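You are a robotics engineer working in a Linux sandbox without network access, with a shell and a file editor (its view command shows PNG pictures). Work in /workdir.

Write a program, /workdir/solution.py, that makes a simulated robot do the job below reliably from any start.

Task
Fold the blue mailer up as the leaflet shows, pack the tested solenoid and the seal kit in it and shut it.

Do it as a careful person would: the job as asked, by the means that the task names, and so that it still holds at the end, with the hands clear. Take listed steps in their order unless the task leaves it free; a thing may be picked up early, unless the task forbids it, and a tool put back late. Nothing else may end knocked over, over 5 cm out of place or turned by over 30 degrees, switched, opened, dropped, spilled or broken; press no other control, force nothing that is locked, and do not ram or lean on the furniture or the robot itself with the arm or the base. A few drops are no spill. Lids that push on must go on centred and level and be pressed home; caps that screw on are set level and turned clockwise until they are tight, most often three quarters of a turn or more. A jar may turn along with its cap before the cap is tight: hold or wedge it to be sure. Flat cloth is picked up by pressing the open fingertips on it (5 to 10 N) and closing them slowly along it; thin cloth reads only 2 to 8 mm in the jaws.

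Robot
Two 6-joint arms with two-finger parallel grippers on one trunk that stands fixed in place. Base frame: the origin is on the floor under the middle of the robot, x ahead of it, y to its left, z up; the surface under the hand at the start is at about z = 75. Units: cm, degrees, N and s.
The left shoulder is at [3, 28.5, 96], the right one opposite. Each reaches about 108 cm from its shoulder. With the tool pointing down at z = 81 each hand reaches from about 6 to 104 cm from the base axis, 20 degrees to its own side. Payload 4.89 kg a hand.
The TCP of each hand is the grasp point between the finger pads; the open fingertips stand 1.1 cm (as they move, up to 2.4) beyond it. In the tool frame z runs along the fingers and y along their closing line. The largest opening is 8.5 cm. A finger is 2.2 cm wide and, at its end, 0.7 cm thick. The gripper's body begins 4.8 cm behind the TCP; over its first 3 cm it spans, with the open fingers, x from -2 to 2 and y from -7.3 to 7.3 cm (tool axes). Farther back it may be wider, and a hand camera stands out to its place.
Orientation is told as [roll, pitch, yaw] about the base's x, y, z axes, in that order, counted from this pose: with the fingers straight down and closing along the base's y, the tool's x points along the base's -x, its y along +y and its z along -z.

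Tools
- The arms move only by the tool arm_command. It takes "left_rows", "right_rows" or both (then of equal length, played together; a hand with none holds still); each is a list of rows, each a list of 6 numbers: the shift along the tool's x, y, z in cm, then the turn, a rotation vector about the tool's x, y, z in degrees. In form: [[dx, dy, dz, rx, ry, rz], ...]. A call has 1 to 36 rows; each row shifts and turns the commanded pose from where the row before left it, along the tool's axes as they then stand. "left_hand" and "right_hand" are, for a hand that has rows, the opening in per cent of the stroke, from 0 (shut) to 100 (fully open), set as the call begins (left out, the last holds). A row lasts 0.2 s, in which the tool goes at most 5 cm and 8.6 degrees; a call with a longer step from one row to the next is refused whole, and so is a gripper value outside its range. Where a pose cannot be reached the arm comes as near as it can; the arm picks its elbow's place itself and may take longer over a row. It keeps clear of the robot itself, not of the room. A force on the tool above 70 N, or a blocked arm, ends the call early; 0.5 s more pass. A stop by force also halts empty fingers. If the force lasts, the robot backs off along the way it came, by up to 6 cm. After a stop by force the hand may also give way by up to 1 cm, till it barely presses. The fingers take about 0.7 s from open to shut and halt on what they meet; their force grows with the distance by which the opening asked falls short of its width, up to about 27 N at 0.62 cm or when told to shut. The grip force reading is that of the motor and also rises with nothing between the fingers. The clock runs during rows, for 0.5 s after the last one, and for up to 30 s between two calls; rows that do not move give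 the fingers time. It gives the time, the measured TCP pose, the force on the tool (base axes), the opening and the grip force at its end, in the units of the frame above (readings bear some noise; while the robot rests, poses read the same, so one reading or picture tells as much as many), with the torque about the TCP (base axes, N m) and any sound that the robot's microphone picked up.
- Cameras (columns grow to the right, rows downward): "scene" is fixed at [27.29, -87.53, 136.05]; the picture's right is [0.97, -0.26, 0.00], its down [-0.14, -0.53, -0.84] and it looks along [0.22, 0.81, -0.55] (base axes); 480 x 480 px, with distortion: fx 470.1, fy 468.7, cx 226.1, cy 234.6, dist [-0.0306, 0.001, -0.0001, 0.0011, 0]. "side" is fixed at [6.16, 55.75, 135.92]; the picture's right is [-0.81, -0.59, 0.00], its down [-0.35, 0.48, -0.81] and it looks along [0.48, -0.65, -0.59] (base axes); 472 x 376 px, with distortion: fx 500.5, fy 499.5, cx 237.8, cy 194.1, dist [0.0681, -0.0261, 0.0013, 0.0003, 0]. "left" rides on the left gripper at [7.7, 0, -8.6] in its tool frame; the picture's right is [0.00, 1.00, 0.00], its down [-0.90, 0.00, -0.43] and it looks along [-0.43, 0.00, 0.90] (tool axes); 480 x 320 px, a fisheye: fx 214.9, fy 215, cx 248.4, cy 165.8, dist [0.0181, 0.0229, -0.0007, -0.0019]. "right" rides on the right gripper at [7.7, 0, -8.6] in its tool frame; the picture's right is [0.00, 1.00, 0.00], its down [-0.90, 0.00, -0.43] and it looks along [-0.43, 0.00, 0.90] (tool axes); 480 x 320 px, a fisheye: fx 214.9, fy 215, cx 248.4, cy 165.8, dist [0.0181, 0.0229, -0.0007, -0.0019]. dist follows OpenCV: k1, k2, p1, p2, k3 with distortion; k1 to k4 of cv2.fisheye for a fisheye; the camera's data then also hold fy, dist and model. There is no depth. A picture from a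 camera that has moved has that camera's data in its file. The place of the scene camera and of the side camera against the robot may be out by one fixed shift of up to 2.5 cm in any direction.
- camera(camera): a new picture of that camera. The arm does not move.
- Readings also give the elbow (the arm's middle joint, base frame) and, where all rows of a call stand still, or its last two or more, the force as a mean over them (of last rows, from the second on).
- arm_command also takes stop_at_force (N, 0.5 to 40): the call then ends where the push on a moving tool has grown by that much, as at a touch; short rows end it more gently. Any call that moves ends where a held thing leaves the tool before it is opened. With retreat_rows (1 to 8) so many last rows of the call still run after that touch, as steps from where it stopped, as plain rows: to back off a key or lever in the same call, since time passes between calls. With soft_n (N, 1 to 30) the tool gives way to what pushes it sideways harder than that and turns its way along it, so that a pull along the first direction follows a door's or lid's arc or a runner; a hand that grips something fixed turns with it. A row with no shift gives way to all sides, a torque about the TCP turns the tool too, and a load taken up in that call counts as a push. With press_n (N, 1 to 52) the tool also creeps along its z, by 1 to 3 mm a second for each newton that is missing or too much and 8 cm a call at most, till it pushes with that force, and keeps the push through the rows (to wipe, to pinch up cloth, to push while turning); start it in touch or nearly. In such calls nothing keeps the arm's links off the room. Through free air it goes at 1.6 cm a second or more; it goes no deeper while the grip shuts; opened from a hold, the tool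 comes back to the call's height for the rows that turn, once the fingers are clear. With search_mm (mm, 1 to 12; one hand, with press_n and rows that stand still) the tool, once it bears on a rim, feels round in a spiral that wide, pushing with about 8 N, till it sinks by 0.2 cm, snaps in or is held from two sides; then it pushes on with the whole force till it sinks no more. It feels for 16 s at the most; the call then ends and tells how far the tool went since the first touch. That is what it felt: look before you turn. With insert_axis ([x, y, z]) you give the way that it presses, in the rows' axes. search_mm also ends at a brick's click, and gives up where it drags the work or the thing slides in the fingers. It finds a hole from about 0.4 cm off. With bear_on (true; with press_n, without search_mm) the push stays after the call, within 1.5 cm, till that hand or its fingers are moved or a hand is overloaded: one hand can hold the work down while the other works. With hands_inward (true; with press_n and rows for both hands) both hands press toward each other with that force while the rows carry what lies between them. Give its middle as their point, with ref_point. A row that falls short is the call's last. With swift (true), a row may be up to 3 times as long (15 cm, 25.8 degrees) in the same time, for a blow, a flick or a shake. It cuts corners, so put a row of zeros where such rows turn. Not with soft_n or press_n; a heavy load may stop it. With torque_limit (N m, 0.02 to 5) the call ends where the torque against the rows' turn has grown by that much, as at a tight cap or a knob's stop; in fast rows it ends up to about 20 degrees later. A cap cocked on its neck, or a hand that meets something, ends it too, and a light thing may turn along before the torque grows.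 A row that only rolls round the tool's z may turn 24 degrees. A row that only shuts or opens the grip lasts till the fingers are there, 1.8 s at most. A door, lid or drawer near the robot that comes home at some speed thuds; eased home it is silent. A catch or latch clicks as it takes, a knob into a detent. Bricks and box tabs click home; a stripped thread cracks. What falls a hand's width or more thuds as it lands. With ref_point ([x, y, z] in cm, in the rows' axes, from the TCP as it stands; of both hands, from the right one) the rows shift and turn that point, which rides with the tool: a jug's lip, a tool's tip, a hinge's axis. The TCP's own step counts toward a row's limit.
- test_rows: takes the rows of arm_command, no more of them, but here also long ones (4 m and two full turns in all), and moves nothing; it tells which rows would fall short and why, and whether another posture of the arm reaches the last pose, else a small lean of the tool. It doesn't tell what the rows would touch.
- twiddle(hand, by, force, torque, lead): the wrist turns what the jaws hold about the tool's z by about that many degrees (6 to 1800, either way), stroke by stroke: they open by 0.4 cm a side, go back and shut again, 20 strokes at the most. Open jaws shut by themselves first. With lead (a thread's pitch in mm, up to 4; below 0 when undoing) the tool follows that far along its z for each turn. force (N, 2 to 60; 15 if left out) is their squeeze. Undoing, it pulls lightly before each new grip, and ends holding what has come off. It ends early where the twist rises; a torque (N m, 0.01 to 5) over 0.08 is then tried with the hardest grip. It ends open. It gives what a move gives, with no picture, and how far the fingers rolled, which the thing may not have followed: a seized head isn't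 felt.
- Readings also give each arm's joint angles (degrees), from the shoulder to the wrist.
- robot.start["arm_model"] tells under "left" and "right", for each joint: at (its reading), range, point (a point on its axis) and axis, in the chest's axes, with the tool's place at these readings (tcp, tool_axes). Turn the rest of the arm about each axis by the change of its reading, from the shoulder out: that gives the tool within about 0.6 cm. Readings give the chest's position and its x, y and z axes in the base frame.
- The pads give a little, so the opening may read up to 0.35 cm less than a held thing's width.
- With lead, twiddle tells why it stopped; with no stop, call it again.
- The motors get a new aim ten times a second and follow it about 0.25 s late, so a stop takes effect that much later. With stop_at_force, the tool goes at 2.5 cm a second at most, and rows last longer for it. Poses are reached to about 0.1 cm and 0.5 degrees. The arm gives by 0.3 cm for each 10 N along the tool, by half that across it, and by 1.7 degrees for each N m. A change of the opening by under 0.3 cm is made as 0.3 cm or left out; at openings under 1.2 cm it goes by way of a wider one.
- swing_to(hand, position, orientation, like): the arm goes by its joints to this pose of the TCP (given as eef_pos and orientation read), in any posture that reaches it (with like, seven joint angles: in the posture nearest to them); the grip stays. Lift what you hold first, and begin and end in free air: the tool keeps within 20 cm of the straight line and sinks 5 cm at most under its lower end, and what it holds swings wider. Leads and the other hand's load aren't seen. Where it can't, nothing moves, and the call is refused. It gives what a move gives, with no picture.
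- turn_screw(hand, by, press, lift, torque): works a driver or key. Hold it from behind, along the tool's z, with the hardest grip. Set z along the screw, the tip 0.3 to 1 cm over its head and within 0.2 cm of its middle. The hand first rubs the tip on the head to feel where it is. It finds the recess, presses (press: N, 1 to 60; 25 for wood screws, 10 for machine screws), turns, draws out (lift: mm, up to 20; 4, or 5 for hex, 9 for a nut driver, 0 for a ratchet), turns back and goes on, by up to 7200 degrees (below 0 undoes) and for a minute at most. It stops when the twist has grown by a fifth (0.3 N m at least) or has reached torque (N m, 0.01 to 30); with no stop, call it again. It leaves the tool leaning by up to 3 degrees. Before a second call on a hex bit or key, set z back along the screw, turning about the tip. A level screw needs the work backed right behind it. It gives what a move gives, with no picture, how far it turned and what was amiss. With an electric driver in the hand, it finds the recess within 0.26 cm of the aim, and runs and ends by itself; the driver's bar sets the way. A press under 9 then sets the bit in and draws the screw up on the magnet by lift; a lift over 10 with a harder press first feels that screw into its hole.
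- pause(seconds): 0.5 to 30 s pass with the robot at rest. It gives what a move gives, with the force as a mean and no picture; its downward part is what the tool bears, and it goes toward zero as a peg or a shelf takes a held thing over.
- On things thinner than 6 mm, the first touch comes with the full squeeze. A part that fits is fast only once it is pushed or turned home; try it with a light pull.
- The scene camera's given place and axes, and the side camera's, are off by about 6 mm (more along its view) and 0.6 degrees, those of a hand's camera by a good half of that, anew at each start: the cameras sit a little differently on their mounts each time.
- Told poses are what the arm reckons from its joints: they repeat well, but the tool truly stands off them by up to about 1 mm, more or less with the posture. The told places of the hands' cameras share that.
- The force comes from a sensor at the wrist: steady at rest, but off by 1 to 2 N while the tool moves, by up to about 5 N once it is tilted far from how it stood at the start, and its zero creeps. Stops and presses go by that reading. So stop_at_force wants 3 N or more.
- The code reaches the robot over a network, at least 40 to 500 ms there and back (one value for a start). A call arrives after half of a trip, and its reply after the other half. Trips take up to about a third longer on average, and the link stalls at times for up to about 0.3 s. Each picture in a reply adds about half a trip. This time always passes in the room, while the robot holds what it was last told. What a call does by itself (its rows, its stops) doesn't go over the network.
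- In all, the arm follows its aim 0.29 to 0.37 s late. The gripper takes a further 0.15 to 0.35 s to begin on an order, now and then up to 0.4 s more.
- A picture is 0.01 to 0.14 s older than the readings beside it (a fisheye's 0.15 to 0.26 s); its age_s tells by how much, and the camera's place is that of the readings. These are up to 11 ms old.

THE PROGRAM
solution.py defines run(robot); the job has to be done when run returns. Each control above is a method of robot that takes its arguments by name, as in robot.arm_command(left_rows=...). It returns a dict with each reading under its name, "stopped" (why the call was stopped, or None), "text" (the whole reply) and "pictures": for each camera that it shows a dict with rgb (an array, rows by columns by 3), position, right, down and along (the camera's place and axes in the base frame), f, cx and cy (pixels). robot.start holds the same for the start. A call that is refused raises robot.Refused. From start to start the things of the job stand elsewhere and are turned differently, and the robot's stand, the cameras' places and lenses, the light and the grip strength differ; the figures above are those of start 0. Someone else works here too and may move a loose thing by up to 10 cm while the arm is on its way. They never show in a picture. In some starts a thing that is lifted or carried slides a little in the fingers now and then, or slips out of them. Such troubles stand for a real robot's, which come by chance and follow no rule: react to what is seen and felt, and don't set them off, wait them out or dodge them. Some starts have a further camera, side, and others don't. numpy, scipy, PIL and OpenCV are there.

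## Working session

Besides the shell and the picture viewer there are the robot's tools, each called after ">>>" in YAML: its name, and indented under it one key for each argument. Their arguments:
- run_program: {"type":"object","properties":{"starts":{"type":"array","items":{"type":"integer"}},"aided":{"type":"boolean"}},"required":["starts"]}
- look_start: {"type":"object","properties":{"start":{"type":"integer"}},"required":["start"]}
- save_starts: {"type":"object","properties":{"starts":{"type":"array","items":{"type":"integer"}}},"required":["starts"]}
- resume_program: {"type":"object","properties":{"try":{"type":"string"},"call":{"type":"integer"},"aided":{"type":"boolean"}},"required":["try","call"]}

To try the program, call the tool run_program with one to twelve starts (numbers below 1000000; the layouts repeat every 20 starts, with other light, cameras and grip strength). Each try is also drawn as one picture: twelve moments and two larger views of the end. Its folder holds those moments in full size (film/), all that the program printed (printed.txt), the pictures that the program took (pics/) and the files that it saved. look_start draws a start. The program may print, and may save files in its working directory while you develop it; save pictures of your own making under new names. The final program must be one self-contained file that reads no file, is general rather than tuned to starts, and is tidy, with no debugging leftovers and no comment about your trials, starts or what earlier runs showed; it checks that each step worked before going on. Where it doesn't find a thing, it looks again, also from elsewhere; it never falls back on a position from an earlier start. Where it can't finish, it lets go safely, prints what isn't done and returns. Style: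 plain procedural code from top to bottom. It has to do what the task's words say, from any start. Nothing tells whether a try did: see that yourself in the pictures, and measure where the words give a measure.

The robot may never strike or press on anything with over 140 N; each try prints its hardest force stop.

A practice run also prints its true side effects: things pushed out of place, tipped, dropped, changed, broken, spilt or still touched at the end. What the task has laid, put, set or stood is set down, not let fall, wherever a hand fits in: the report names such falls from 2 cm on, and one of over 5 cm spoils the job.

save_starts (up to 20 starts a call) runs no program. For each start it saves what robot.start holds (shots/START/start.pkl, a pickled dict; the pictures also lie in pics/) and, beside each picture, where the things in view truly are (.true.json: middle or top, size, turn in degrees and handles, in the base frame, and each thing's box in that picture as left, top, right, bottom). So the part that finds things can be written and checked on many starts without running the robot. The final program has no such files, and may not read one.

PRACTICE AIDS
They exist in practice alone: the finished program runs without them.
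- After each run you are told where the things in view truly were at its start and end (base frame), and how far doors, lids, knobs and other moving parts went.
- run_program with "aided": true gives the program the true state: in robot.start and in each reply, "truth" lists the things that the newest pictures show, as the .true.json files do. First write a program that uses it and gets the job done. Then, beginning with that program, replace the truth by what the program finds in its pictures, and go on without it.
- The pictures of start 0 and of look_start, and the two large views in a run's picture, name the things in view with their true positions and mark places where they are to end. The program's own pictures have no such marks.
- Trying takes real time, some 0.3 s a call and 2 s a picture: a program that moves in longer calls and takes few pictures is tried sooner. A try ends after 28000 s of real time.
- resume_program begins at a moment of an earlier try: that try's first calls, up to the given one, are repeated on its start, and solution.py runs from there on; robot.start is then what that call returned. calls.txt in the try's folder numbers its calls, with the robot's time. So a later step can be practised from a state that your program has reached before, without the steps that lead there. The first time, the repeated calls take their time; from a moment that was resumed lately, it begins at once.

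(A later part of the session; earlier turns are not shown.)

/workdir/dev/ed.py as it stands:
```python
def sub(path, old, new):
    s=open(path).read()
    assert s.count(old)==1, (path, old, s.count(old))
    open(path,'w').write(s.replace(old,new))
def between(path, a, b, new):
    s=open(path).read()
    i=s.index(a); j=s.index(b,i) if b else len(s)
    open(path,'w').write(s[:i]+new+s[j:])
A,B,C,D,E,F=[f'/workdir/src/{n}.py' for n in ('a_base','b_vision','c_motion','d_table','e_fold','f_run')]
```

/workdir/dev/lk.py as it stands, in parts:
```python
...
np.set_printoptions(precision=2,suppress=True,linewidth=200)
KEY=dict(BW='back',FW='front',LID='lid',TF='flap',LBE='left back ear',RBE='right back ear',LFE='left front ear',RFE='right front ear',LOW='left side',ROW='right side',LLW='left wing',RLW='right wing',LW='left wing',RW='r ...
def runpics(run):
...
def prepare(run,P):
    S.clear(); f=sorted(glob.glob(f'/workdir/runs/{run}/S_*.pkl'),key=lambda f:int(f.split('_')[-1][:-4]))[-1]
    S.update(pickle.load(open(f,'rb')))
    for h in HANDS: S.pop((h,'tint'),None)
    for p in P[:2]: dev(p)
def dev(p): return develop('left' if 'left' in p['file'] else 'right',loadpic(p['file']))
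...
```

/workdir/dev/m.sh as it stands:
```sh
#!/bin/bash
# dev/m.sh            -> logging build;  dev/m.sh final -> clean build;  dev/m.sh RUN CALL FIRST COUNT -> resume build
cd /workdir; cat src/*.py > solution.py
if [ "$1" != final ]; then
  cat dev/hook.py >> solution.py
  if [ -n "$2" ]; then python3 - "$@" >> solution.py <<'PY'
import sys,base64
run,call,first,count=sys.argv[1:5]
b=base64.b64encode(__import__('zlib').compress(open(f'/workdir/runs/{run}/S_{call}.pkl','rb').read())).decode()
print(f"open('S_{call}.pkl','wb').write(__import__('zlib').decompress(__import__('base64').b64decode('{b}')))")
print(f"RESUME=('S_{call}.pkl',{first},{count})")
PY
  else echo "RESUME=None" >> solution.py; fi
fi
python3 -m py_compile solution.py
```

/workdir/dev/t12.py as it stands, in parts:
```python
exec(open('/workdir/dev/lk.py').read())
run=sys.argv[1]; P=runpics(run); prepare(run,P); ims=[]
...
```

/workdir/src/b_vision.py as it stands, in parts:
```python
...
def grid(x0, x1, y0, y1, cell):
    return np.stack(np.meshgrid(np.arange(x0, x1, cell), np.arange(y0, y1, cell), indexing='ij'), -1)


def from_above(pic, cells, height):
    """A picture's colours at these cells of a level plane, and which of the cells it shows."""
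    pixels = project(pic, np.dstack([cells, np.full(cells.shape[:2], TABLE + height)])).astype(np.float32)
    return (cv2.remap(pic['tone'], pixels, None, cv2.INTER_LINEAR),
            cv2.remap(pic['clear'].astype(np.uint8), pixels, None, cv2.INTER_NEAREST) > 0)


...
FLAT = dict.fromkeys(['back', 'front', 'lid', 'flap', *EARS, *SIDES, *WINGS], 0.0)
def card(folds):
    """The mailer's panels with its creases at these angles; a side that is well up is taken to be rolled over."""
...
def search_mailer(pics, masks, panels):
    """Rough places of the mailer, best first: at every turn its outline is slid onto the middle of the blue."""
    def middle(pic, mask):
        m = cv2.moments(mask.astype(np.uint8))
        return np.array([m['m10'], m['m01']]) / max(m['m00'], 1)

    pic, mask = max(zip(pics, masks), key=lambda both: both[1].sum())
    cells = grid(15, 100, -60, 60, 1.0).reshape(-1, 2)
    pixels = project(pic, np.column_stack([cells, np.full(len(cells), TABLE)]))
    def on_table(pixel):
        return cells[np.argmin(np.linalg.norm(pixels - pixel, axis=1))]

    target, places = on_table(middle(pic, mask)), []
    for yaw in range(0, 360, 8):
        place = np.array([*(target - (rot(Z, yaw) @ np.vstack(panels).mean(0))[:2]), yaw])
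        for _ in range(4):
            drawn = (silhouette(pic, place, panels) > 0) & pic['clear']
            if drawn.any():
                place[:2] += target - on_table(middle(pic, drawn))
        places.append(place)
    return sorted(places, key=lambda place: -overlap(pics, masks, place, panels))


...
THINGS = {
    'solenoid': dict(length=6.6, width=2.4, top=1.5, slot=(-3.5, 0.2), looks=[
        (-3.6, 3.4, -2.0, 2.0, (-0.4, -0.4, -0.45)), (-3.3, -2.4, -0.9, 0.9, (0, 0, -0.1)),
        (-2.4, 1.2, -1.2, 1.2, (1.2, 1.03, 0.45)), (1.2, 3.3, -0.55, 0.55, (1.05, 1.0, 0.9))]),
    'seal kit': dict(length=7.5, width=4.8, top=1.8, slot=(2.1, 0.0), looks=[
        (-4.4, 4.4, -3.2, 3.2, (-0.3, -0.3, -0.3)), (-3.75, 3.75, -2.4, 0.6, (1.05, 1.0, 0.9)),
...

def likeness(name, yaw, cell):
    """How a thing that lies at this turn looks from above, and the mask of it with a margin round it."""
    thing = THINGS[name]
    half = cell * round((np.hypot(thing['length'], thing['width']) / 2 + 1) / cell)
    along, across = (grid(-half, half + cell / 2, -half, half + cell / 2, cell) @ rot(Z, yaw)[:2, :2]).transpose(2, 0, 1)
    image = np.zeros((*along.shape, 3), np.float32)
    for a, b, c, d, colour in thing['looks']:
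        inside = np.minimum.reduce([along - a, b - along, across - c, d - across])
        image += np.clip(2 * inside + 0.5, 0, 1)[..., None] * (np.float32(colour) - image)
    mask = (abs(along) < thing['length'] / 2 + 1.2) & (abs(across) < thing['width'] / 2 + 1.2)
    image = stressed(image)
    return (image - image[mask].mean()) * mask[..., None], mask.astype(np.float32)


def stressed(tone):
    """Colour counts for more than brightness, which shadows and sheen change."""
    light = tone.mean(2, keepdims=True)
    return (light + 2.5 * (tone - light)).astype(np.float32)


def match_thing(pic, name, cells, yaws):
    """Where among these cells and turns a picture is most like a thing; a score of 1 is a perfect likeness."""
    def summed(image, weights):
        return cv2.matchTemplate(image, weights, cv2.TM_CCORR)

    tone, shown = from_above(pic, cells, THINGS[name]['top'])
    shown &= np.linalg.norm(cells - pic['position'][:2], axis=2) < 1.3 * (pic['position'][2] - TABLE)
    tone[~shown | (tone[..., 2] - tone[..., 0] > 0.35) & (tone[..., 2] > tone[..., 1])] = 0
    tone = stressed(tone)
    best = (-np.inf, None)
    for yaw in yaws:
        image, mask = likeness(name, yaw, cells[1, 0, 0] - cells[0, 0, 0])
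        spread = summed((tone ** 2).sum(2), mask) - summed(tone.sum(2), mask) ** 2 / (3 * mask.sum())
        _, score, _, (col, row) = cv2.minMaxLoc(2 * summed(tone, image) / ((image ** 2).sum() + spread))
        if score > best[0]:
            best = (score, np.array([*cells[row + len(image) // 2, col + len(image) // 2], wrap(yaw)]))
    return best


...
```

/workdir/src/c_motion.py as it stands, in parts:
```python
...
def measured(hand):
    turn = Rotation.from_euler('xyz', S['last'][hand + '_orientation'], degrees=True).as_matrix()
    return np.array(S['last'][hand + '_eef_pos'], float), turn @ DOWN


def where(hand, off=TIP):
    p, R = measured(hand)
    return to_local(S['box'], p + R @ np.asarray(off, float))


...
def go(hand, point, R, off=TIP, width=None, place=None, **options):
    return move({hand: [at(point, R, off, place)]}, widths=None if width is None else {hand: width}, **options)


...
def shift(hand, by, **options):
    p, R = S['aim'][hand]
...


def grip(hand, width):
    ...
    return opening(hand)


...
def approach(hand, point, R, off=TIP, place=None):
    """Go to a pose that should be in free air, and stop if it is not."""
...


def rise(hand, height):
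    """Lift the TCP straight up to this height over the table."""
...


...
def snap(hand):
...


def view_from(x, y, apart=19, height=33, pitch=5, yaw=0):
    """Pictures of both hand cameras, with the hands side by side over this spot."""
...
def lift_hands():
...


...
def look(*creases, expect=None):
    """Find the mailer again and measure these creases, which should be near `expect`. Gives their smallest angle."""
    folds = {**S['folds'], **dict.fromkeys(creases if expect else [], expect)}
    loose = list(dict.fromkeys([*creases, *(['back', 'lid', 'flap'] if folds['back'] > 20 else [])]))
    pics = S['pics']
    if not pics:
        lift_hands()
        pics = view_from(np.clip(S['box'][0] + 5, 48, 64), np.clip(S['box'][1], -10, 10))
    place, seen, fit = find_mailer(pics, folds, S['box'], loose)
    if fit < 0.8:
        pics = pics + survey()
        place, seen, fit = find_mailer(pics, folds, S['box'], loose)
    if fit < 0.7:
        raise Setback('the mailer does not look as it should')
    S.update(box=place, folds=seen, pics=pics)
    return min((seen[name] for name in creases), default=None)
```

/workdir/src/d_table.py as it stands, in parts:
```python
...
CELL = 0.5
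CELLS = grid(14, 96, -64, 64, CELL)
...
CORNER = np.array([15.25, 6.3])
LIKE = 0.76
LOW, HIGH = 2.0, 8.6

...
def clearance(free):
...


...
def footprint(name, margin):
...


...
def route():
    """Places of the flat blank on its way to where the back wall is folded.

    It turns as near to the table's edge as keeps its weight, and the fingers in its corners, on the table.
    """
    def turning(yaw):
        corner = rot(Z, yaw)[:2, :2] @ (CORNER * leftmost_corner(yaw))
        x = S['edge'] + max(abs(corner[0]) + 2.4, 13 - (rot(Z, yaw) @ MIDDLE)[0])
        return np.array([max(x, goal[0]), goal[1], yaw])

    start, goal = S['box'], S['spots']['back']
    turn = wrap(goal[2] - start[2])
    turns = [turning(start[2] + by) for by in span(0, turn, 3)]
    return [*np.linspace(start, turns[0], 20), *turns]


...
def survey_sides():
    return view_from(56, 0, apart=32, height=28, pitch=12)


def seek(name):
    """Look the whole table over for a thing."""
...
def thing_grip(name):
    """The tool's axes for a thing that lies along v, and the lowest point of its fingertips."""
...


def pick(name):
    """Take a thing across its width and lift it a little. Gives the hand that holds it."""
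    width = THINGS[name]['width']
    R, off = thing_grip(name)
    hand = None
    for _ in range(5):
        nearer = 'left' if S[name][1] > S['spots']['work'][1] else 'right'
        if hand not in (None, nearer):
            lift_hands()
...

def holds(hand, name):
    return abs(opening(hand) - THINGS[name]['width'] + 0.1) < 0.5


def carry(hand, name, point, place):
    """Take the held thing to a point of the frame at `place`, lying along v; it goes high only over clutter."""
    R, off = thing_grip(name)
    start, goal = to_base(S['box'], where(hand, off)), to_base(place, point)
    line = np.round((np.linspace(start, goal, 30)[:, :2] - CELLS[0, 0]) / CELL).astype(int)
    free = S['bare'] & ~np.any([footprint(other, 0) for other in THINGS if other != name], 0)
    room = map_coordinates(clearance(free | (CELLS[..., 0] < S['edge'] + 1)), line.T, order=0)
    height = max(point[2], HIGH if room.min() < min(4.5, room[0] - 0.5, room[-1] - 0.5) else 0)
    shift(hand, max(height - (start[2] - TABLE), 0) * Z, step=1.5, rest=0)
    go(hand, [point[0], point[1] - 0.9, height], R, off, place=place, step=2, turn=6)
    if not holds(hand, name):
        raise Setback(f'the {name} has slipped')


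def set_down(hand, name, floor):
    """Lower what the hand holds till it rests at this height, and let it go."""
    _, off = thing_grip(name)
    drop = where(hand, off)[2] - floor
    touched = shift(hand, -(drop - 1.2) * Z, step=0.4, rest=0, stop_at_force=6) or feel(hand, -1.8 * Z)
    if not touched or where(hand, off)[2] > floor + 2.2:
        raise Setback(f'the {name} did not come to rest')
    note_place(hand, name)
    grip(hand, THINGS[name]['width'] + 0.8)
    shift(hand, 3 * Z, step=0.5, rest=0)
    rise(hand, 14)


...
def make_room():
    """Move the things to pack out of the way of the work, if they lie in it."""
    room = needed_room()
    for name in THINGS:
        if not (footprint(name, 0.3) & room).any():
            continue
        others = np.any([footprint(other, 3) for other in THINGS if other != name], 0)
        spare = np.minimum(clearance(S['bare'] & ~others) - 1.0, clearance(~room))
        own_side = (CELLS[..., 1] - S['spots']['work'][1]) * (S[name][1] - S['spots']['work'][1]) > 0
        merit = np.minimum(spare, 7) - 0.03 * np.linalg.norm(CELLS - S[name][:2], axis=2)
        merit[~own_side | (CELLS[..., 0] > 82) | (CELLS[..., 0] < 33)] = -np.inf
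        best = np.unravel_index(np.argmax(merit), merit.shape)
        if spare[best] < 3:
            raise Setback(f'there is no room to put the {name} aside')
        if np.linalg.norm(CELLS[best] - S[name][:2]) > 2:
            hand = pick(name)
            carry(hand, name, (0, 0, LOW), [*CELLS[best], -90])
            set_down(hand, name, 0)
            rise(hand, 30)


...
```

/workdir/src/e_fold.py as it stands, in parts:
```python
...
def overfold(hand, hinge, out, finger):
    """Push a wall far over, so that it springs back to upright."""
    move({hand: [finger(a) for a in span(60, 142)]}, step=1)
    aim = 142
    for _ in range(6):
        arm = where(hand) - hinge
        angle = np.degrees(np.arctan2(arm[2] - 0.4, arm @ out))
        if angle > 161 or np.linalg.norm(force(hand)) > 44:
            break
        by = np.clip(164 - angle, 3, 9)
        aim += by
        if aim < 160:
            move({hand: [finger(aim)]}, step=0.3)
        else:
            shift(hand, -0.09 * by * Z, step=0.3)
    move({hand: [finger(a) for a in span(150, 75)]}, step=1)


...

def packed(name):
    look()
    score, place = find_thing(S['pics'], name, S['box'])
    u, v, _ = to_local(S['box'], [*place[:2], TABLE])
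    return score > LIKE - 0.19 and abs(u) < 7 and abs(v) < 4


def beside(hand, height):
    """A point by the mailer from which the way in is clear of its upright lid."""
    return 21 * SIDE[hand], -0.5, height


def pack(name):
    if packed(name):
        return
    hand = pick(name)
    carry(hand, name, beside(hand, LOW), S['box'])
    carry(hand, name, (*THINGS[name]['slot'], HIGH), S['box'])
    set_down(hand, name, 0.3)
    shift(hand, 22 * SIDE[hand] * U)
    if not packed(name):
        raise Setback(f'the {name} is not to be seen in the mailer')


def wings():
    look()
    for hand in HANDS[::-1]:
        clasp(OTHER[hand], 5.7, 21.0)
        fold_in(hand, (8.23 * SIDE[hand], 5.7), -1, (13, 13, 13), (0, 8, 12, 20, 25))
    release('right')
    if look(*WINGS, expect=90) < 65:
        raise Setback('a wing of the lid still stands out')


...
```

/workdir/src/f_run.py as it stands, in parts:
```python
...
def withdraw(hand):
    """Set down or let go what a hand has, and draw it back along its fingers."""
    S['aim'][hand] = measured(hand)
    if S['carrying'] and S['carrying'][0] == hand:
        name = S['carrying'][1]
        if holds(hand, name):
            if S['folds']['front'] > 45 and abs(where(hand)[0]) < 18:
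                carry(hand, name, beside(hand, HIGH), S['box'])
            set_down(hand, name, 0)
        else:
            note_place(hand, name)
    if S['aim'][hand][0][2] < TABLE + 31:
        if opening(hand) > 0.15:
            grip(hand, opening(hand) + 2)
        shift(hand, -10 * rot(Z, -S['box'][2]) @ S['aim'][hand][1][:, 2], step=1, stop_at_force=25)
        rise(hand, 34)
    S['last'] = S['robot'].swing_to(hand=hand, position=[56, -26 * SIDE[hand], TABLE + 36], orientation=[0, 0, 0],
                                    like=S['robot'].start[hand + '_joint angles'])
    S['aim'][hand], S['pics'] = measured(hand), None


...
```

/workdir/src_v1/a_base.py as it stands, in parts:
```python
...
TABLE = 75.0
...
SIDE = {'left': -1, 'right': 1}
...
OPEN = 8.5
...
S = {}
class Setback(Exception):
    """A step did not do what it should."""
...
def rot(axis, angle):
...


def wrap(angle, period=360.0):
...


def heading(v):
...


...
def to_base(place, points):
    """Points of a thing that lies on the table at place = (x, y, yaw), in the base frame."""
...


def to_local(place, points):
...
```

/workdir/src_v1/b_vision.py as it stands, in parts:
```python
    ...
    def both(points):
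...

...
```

```bash
cd /workdir; cat > dev/e1.py <<'P'
from ed import *
between(B,"def likeness(name, yaw, cell):","def stressed(",'''def likeness(name, yaw, half, cell):
    """How a thing that lies at this turn looks from above, and the mask of it with a margin round it."""
    thing = THINGS[name]
    along, across = (grid(-half, half + cell / 2, -half, half + cell / 2, cell) @ rot(Z, yaw)[:2, :2]).transpose(2, 0, 1)
    image = np.zeros((*along.shape, 3), np.float32)
    for a, b, c, d, colour in thing['looks']:
        inside = np.minimum.reduce([along - a, b - along, across - c, d - across])
        image += np.clip(2 * inside + 0.5, 0, 1)[..., None] * (np.float32(colour) - image)
    mask = (abs(along) < thing['length'] / 2 + 1.2) & (abs(across) < thing['width'] / 2 + 1.2)
    image = stressed(image)
    return (image - image[mask].mean()) * mask[..., None], mask.astype(np.float32)


''')
between(B,"def match_thing(",None,'''def match_thing(pic, name, place, extent, cell, yaws):
    """Where, within `extent` of a place, a picture is most like a thing; a score of 1 is a perfect likeness."""
    def summed(image, weights):
        return cv2.matchTemplate(image, weights, cv2.TM_CCORR)

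    thing = THINGS[name]
    half = cell * round((np.hypot(thing['length'], thing['width']) / 2 + 1) / cell)
    u, v = np.add(extent, half)
    cells = grid(-u, u, -v, v, cell) @ rot(Z, place[2])[:2, :2].T + place[:2]
    tone, shown = from_above(pic, cells, thing['top'])
    shown &= np.linalg.norm(cells - pic['position'][:2], axis=2) < 1.3 * (pic['position'][2] - TABLE)
    tone[~shown | (tone[..., 2] - tone[..., 0] > 0.3) & (tone[..., 2] > tone[..., 1])] = 0
    tone = stressed(tone)
    best = (-np.inf, None)
    for yaw in yaws:
        image, mask = likeness(name, yaw, half, cell)
        spread = summed((tone ** 2).sum(2), mask) - summed(tone.sum(2), mask) ** 2 / (3 * mask.sum())
        _, score, _, (col, row) = cv2.minMaxLoc(2 * summed(tone, image) / ((image ** 2).sum() + spread))
        if score > best[0]:
            best = (score, np.array([*cells[row + len(image) // 2, col + len(image) // 2], wrap(place[2] + yaw)]))
    return best


def find_thing(pics, name, place=(56, 0, 0), extent=(31, 55)):
    """The best match of a thing in these pictures, as its score and its place."""
    found = []
    for pic in pics:
        _, rough = match_thing(pic, name, place, extent, 0.4, range(0, 360, 12))
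        found.append(match_thing(pic, name, rough, (1.2, 1.2), 0.15, range(-10, 11, 2)))
    return max(found, key=lambda both: both[0])
''')
sub(C,"*(['back', 'lid', 'flap'] if folds['back'] > 20 else [])","*(['back'] if folds['back'] > 20 else [])")
P
cd dev; python3 e1.py; cd ..; cat > dev/t13.py <<'P'
exec(open('/workdir/dev/lk.py').read())
for run in sys.argv[1:]:
    P=runpics(run); prepare(run,P); out=run+':'; last=None
    for a,b in zip(P,P[1:]):
        if b['n']==a['n']+1 and 'packed' in a['who'] or 'view_from' in a['who'] and b['n']==a['n']+1 and a['folds']['left side']>80:
            T=a['T']; pics=[dev(a),dev(b)]; out+=' |'
            for name,k in (('solenoid','sol'),('seal kit','kit')):
                u,v,_=to_local(T['box'],[*T[k][:2],75]); sc,pl=find_thing(pics,name,T['box'],(5,2))
                out+=' %s%.2f'%('+' if abs(u)<8 and abs(v)<5 else '-',sc)+('(%.1f)'%np.linalg.norm((pl-T[k])[:2]) if abs(u)<8 and abs(v)<5 else '')
    print(out.replace('0.','.'))
P
python3 dev/t13.py 050_start0 052_start1 052_start10 052_start16 052_start3 052_start6 053_start16 054_start6 2>&1 | cut -c1-330
```

```text
050_start0: | -.13 -.19 | -.43 +.82(.2) | +.82(.2) +.83(.2) | +.74(.3) +.79(.3) | +.05(9.0) +.15(6.7)
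052_start1: | -.19 -.32 | -.45 +.74(.5) | +.65(.9) +.73(.9) | +.63(.8) +.73(.9) | +.05(3.6) +.23(3.9)
052_start10:
052_start16:
052_start3:
052_start6:
053_start16: | -.14 -.22 | -.16 -.24 | +.69(.1) -.42 | +.63(.5) +.71(.6) | +.58(.8) +.72(.6) | +.05(8.7) +.22(8.4)
054_start6: | -.18 -.33 | +.68(.7) -.46 | +.84(.2) -.41 | +.83(.4) -.39 | +.76(.2) -.34 | +.81(.2) -.36 | +.00(5.5) -.01 | +.02(6.8) -.14 | +.00(5.5) -.00 | +.26(6.5) -.20
```

```bash
cd /workdir; cat > dev/e1.py <<'P'
from ed import *
sub(B,"tone[..., 0] > 0.3) & (tone[..., 2] > tone[..., 1])] = 0","tone[..., 0] > 0.35) & (tone[..., 2] > tone[..., 1])] = 0")
sub(D,"LIKE = 0.76\n","STAND = 16.0\nLIKE = 0.76\n")
sub(D,'''    It turns as near to the table's edge as keeps its weight, and the fingers in its corners, on the table.
''','''    It turns as near to the robot as keeps it off the stand, and its weight and the fingers on the table.
''')
sub(D,'''        return np.array([max(x, goal[0]), goal[1], yaw])

    start, goal''','''        return np.array([max(x, goal[0], STAND + 1.8 - (outline @ rot(Z, yaw)[0]).min()), goal[1], yaw])

    outline = np.vstack(card(FLAT))
    start, goal''')
between(D,"def pick(name):","def holds(",'''def grip_yaw(hand, name):
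    """The turn of the hand for taking a thing: its camera toward the robot, unless the upright lid is there."""
    def merit(turn):
        u, v, _ = to_local(S['box'], to_base([*S[name][:2], turn], [-11, 0, 0]))
        room = np.hypot(max(abs(u) - 13.5, 0), max(abs(v) - 6, 0)) if S['folds']['back'] > 45 else 9
        return min(room, 7) - abs(turn - 20 * SIDE[hand]) / 100 - 9 * (abs(turn) > 160)

    return max((wrap(S[name][2]), wrap(S[name][2] + 180)), key=merit) - 90


def hover(hand, name, place):
    """Bring the open hand over a thing; where it has far to turn, it goes by way of its home turn."""
    R, off = thing_grip(name)
    height = max(where(hand, off)[2], 10)
    if abs(wrap(place[2] + 90) - heading(-measured(hand)[1][:, 0])) > 150:
        go(hand, [0, -0.9, height], R, off, OPEN, [*place[:2], -90])
    go(hand, [0, -0.9, height], R, off, OPEN, place)
    approach(hand, [0, -0.9, 10], R, off, place)


def pick(name):
    """Take a thing across its width and lift it a little. Gives the hand that holds it."""
    width = THINGS[name]['width']
    R, off = thing_grip(name)
    hand = None
    for _ in range(5):
        nearer = 'left' if S[name][1] > S['spots']['work'][1] else 'right'
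        if hand not in (None, nearer):
            lift_hands()
            view_from(55, S['spots']['work'][1])
        elif hand and S['folds']['back'] > 45:
            rise(hand, 30)
        hand = nearer
        yaw = grip_yaw(hand, name)
        hover(hand, name, [*S[name][:2], yaw])
        score, seen = find_thing([snap(hand)], name, S[name], (12, 12))
        if score < LIKE - 0.1:
            seek(name)
            continue
        moved = np.linalg.norm((seen - S[name])[:2]) > 1.2 or abs(wrap(seen[2] - S[name][2], 180)) > 10
        S[name] = seen
        if not moved:
            break
    else:
        raise Setback(f'the {name} could not be made out')
    place = [*seen[:2], yaw + wrap(seen[2] - 90 - yaw, 180)]
    go(hand, [0, -0.9, 6], R, off, min(OPEN, width + 3.2), place)
    approach(hand, [0, -0.9, 0.25], R, off, place)
    grip(hand, 0)
    if not holds(hand, name):
        raise Setback(f'the {name} is not between the fingers')
    S['carrying'] = (hand, name)
    shift(hand, (LOW - 0.25) * Z, step=0.6, rest=0)
    return hand


''')
between(D,"def carry(","def set_down(",'''def carry(hand, name, goal, height, yaw=None):
    """Take the held thing to a spot of the table, turning it to lie along `yaw`; it goes high only over clutter."""
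    start, R = measured(hand)
    off = thing_grip(name)[1]
    line = np.round((np.linspace(start[:2], goal[:2], 30) - CELLS[0, 0]) / CELL).astype(int)
    free = S['bare'] & ~np.any([footprint(other, 0) for other in THINGS if other != name], 0)
    room = map_coordinates(clearance(free | (CELLS[..., 0] < S['edge'] + 1)), line.T, order=0)
    height = max(height, HIGH if room.min() < min(4.5, room[0] - 0.5, room[-1] - 0.5) else 0)
    shift(hand, max(height - where(hand, off)[2], 0) * Z, step=1.5, rest=0)
    place = [*goal[:2], heading(-R[:, 0]) - 90 if yaw is None else yaw]
    go(hand, [0, -0.9, height], thing_grip(name)[0], off, place=place, step=2, turn=6)
    if not holds(hand, name):
        raise Setback(f'the {name} has slipped')


''')
sub(D,"carry(hand, name, (0, 0, LOW), [*CELLS[best], -90])","carry(hand, name, CELLS[best], LOW, -90)")
between(E,"def packed(name):","def wings(",'''def packed(name):
    look()
    return find_thing(S['pics'], name, S['box'], (5, 2))[0] > LIKE - 0.21


def carry_to(hand, name, u, v, height):
    carry(hand, name, to_base(S['box'], [u, v, 0]), height, S['box'][2])


def pack(name):
    """Carry a thing round the mailer to its side, where the way in is clear of the upright lid, and set it inside."""
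    if packed(name):
        return
    hand = pick(name)
    u, v, _ = where(hand)
    s = np.sign(u)
    if abs(u) < 26:
        carry(hand, name, to_base(S['box'], [27 * s, v, 0]), HIGH if abs(u) < 10 and abs(v) < 6 else LOW)
        carry_to(hand, name, 27 * s, v, LOW)
    carry_to(hand, name, 22 * s, -0.5, LOW)
    carry_to(hand, name, *THINGS[name]['slot'], HIGH)
    set_down(hand, name, 0.3)
    shift(hand, 22 * SIDE[hand] * U)
    if not packed(name):
        raise Setback(f'the {name} is not to be seen in the mailer')


''')
sub(F,"carry(hand, name, beside(hand, HIGH), S['box'])","carry_to(hand, name, 24 * SIDE[hand], -0.5, HIGH)")
sub(F,"for _ in range(4):","for _ in range(6):")
P
cd dev; python3 e1.py; cd ..; python3 dev/t8.py | cut -c1-200
```

```text
0 e30.3 yaw -82.0 mid -7 box [42.8 -8.4] | to -90 edge+2.7 pan 33 far+39 xmax 47
1 e40.3 yaw -64.0 mid 7 box [59.9  8.7] | to -90 edge+2.7 pan 46 far+39 xmax 61
2 e25.3 yaw -91.0 mid 2 box [42.   6.9] | to -90 edge+2.4 pan 36 far+38 xmax 49
3 e45.3 yaw -140.0 mid 2 box [65.9  3.9] | to -90 edge+2.4 pan 49 far+39 xmax 74
4 e45.3 yaw -111.0 mid 2 box [63.1  1.3] | to -90 edge+2.7 pan 49 far+39 xmax 64
5 [55.3, 3.8, 75.1] -128.0 {'tested solenoid': [60.0, 29.4, 76.2], 'seal kit': [60.3, -28.2, 75.9]}
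6 e35.3 yaw 23.0 mid 2 box [56.8  2.4] | to -4 edge+1.6 pan 46 far+41 xmax 68 | to -90 edge+2.4 pan 40 far+40 xmax 67
7 e30.3 yaw -93.0 mid -7 box [44.4 -5. ] | to -90 edge+1.9 pan 33 far+38 xmax 51
8 e30.3 yaw -97.0 mid -3 box [43.7 -3.7] | to -90 edge+2.7 pan 40 far+39 xmax 48
9 e35.3 yaw -81.0 mid 0 box [52.1 13.4] | to -90 edge+2.7 pan 42 far+39 xmax 56
10 e45.3 yaw -157.0 mid 0 box [64.1  8.3] | to -90 edge+2.4 pan 50 far+39 xmax 76
11 e25.3 yaw -72.0 mid 2 box [41.7  7.2] | to -90 edge+2.7 pan 36 far+39 xmax 43
12 e35.3 yaw -81.0 mid -3 box [53.   2.7] | to -90 edge+2.7 pan 40 far+39 xmax 57
13 e45.3 yaw -75.0 mid 7 box [59.3  7. ] | to -90 edge+2.7 pan 54 far+39 xmax 61
14 e35.3 yaw -94.0 mid -3 box [53.2 -4.6] | to -90 edge+1.7 pan 39 far+38 xmax 61
15 e45.3 yaw -113.0 mid 0 box [63.  -4.9] | to -90 edge+2.7 pan 50 far+39 xmax 63
16 e35.3 yaw -31.0 mid 2 box [52.5  1.9] | to -90 edge+2.4 pan 40 far+39 xmax 62
17 e25.3 yaw 68.0 mid -7 box [ 56.6 -12.9] | to -4 edge+1.6 pan 33 far+41 xmax 58 | to -90 edge+2.4 pan 30 far+40 xmax 57
18 e45.3 yaw -55.0 mid 7 box [65.7  8.3] | to -90 edge+2.7 pan 49 far+39 xmax 69
19 e25.3 yaw 146.0 mid -7 box [49.1 -4.4] | to 184 edge+1.4 pan 44 far+41 xmax 58 | to 270 edge+2.4 pan 32 far+40 xmax 57
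```

```bash
cd /workdir; dev/m.sh
```

```text
(no output)
```

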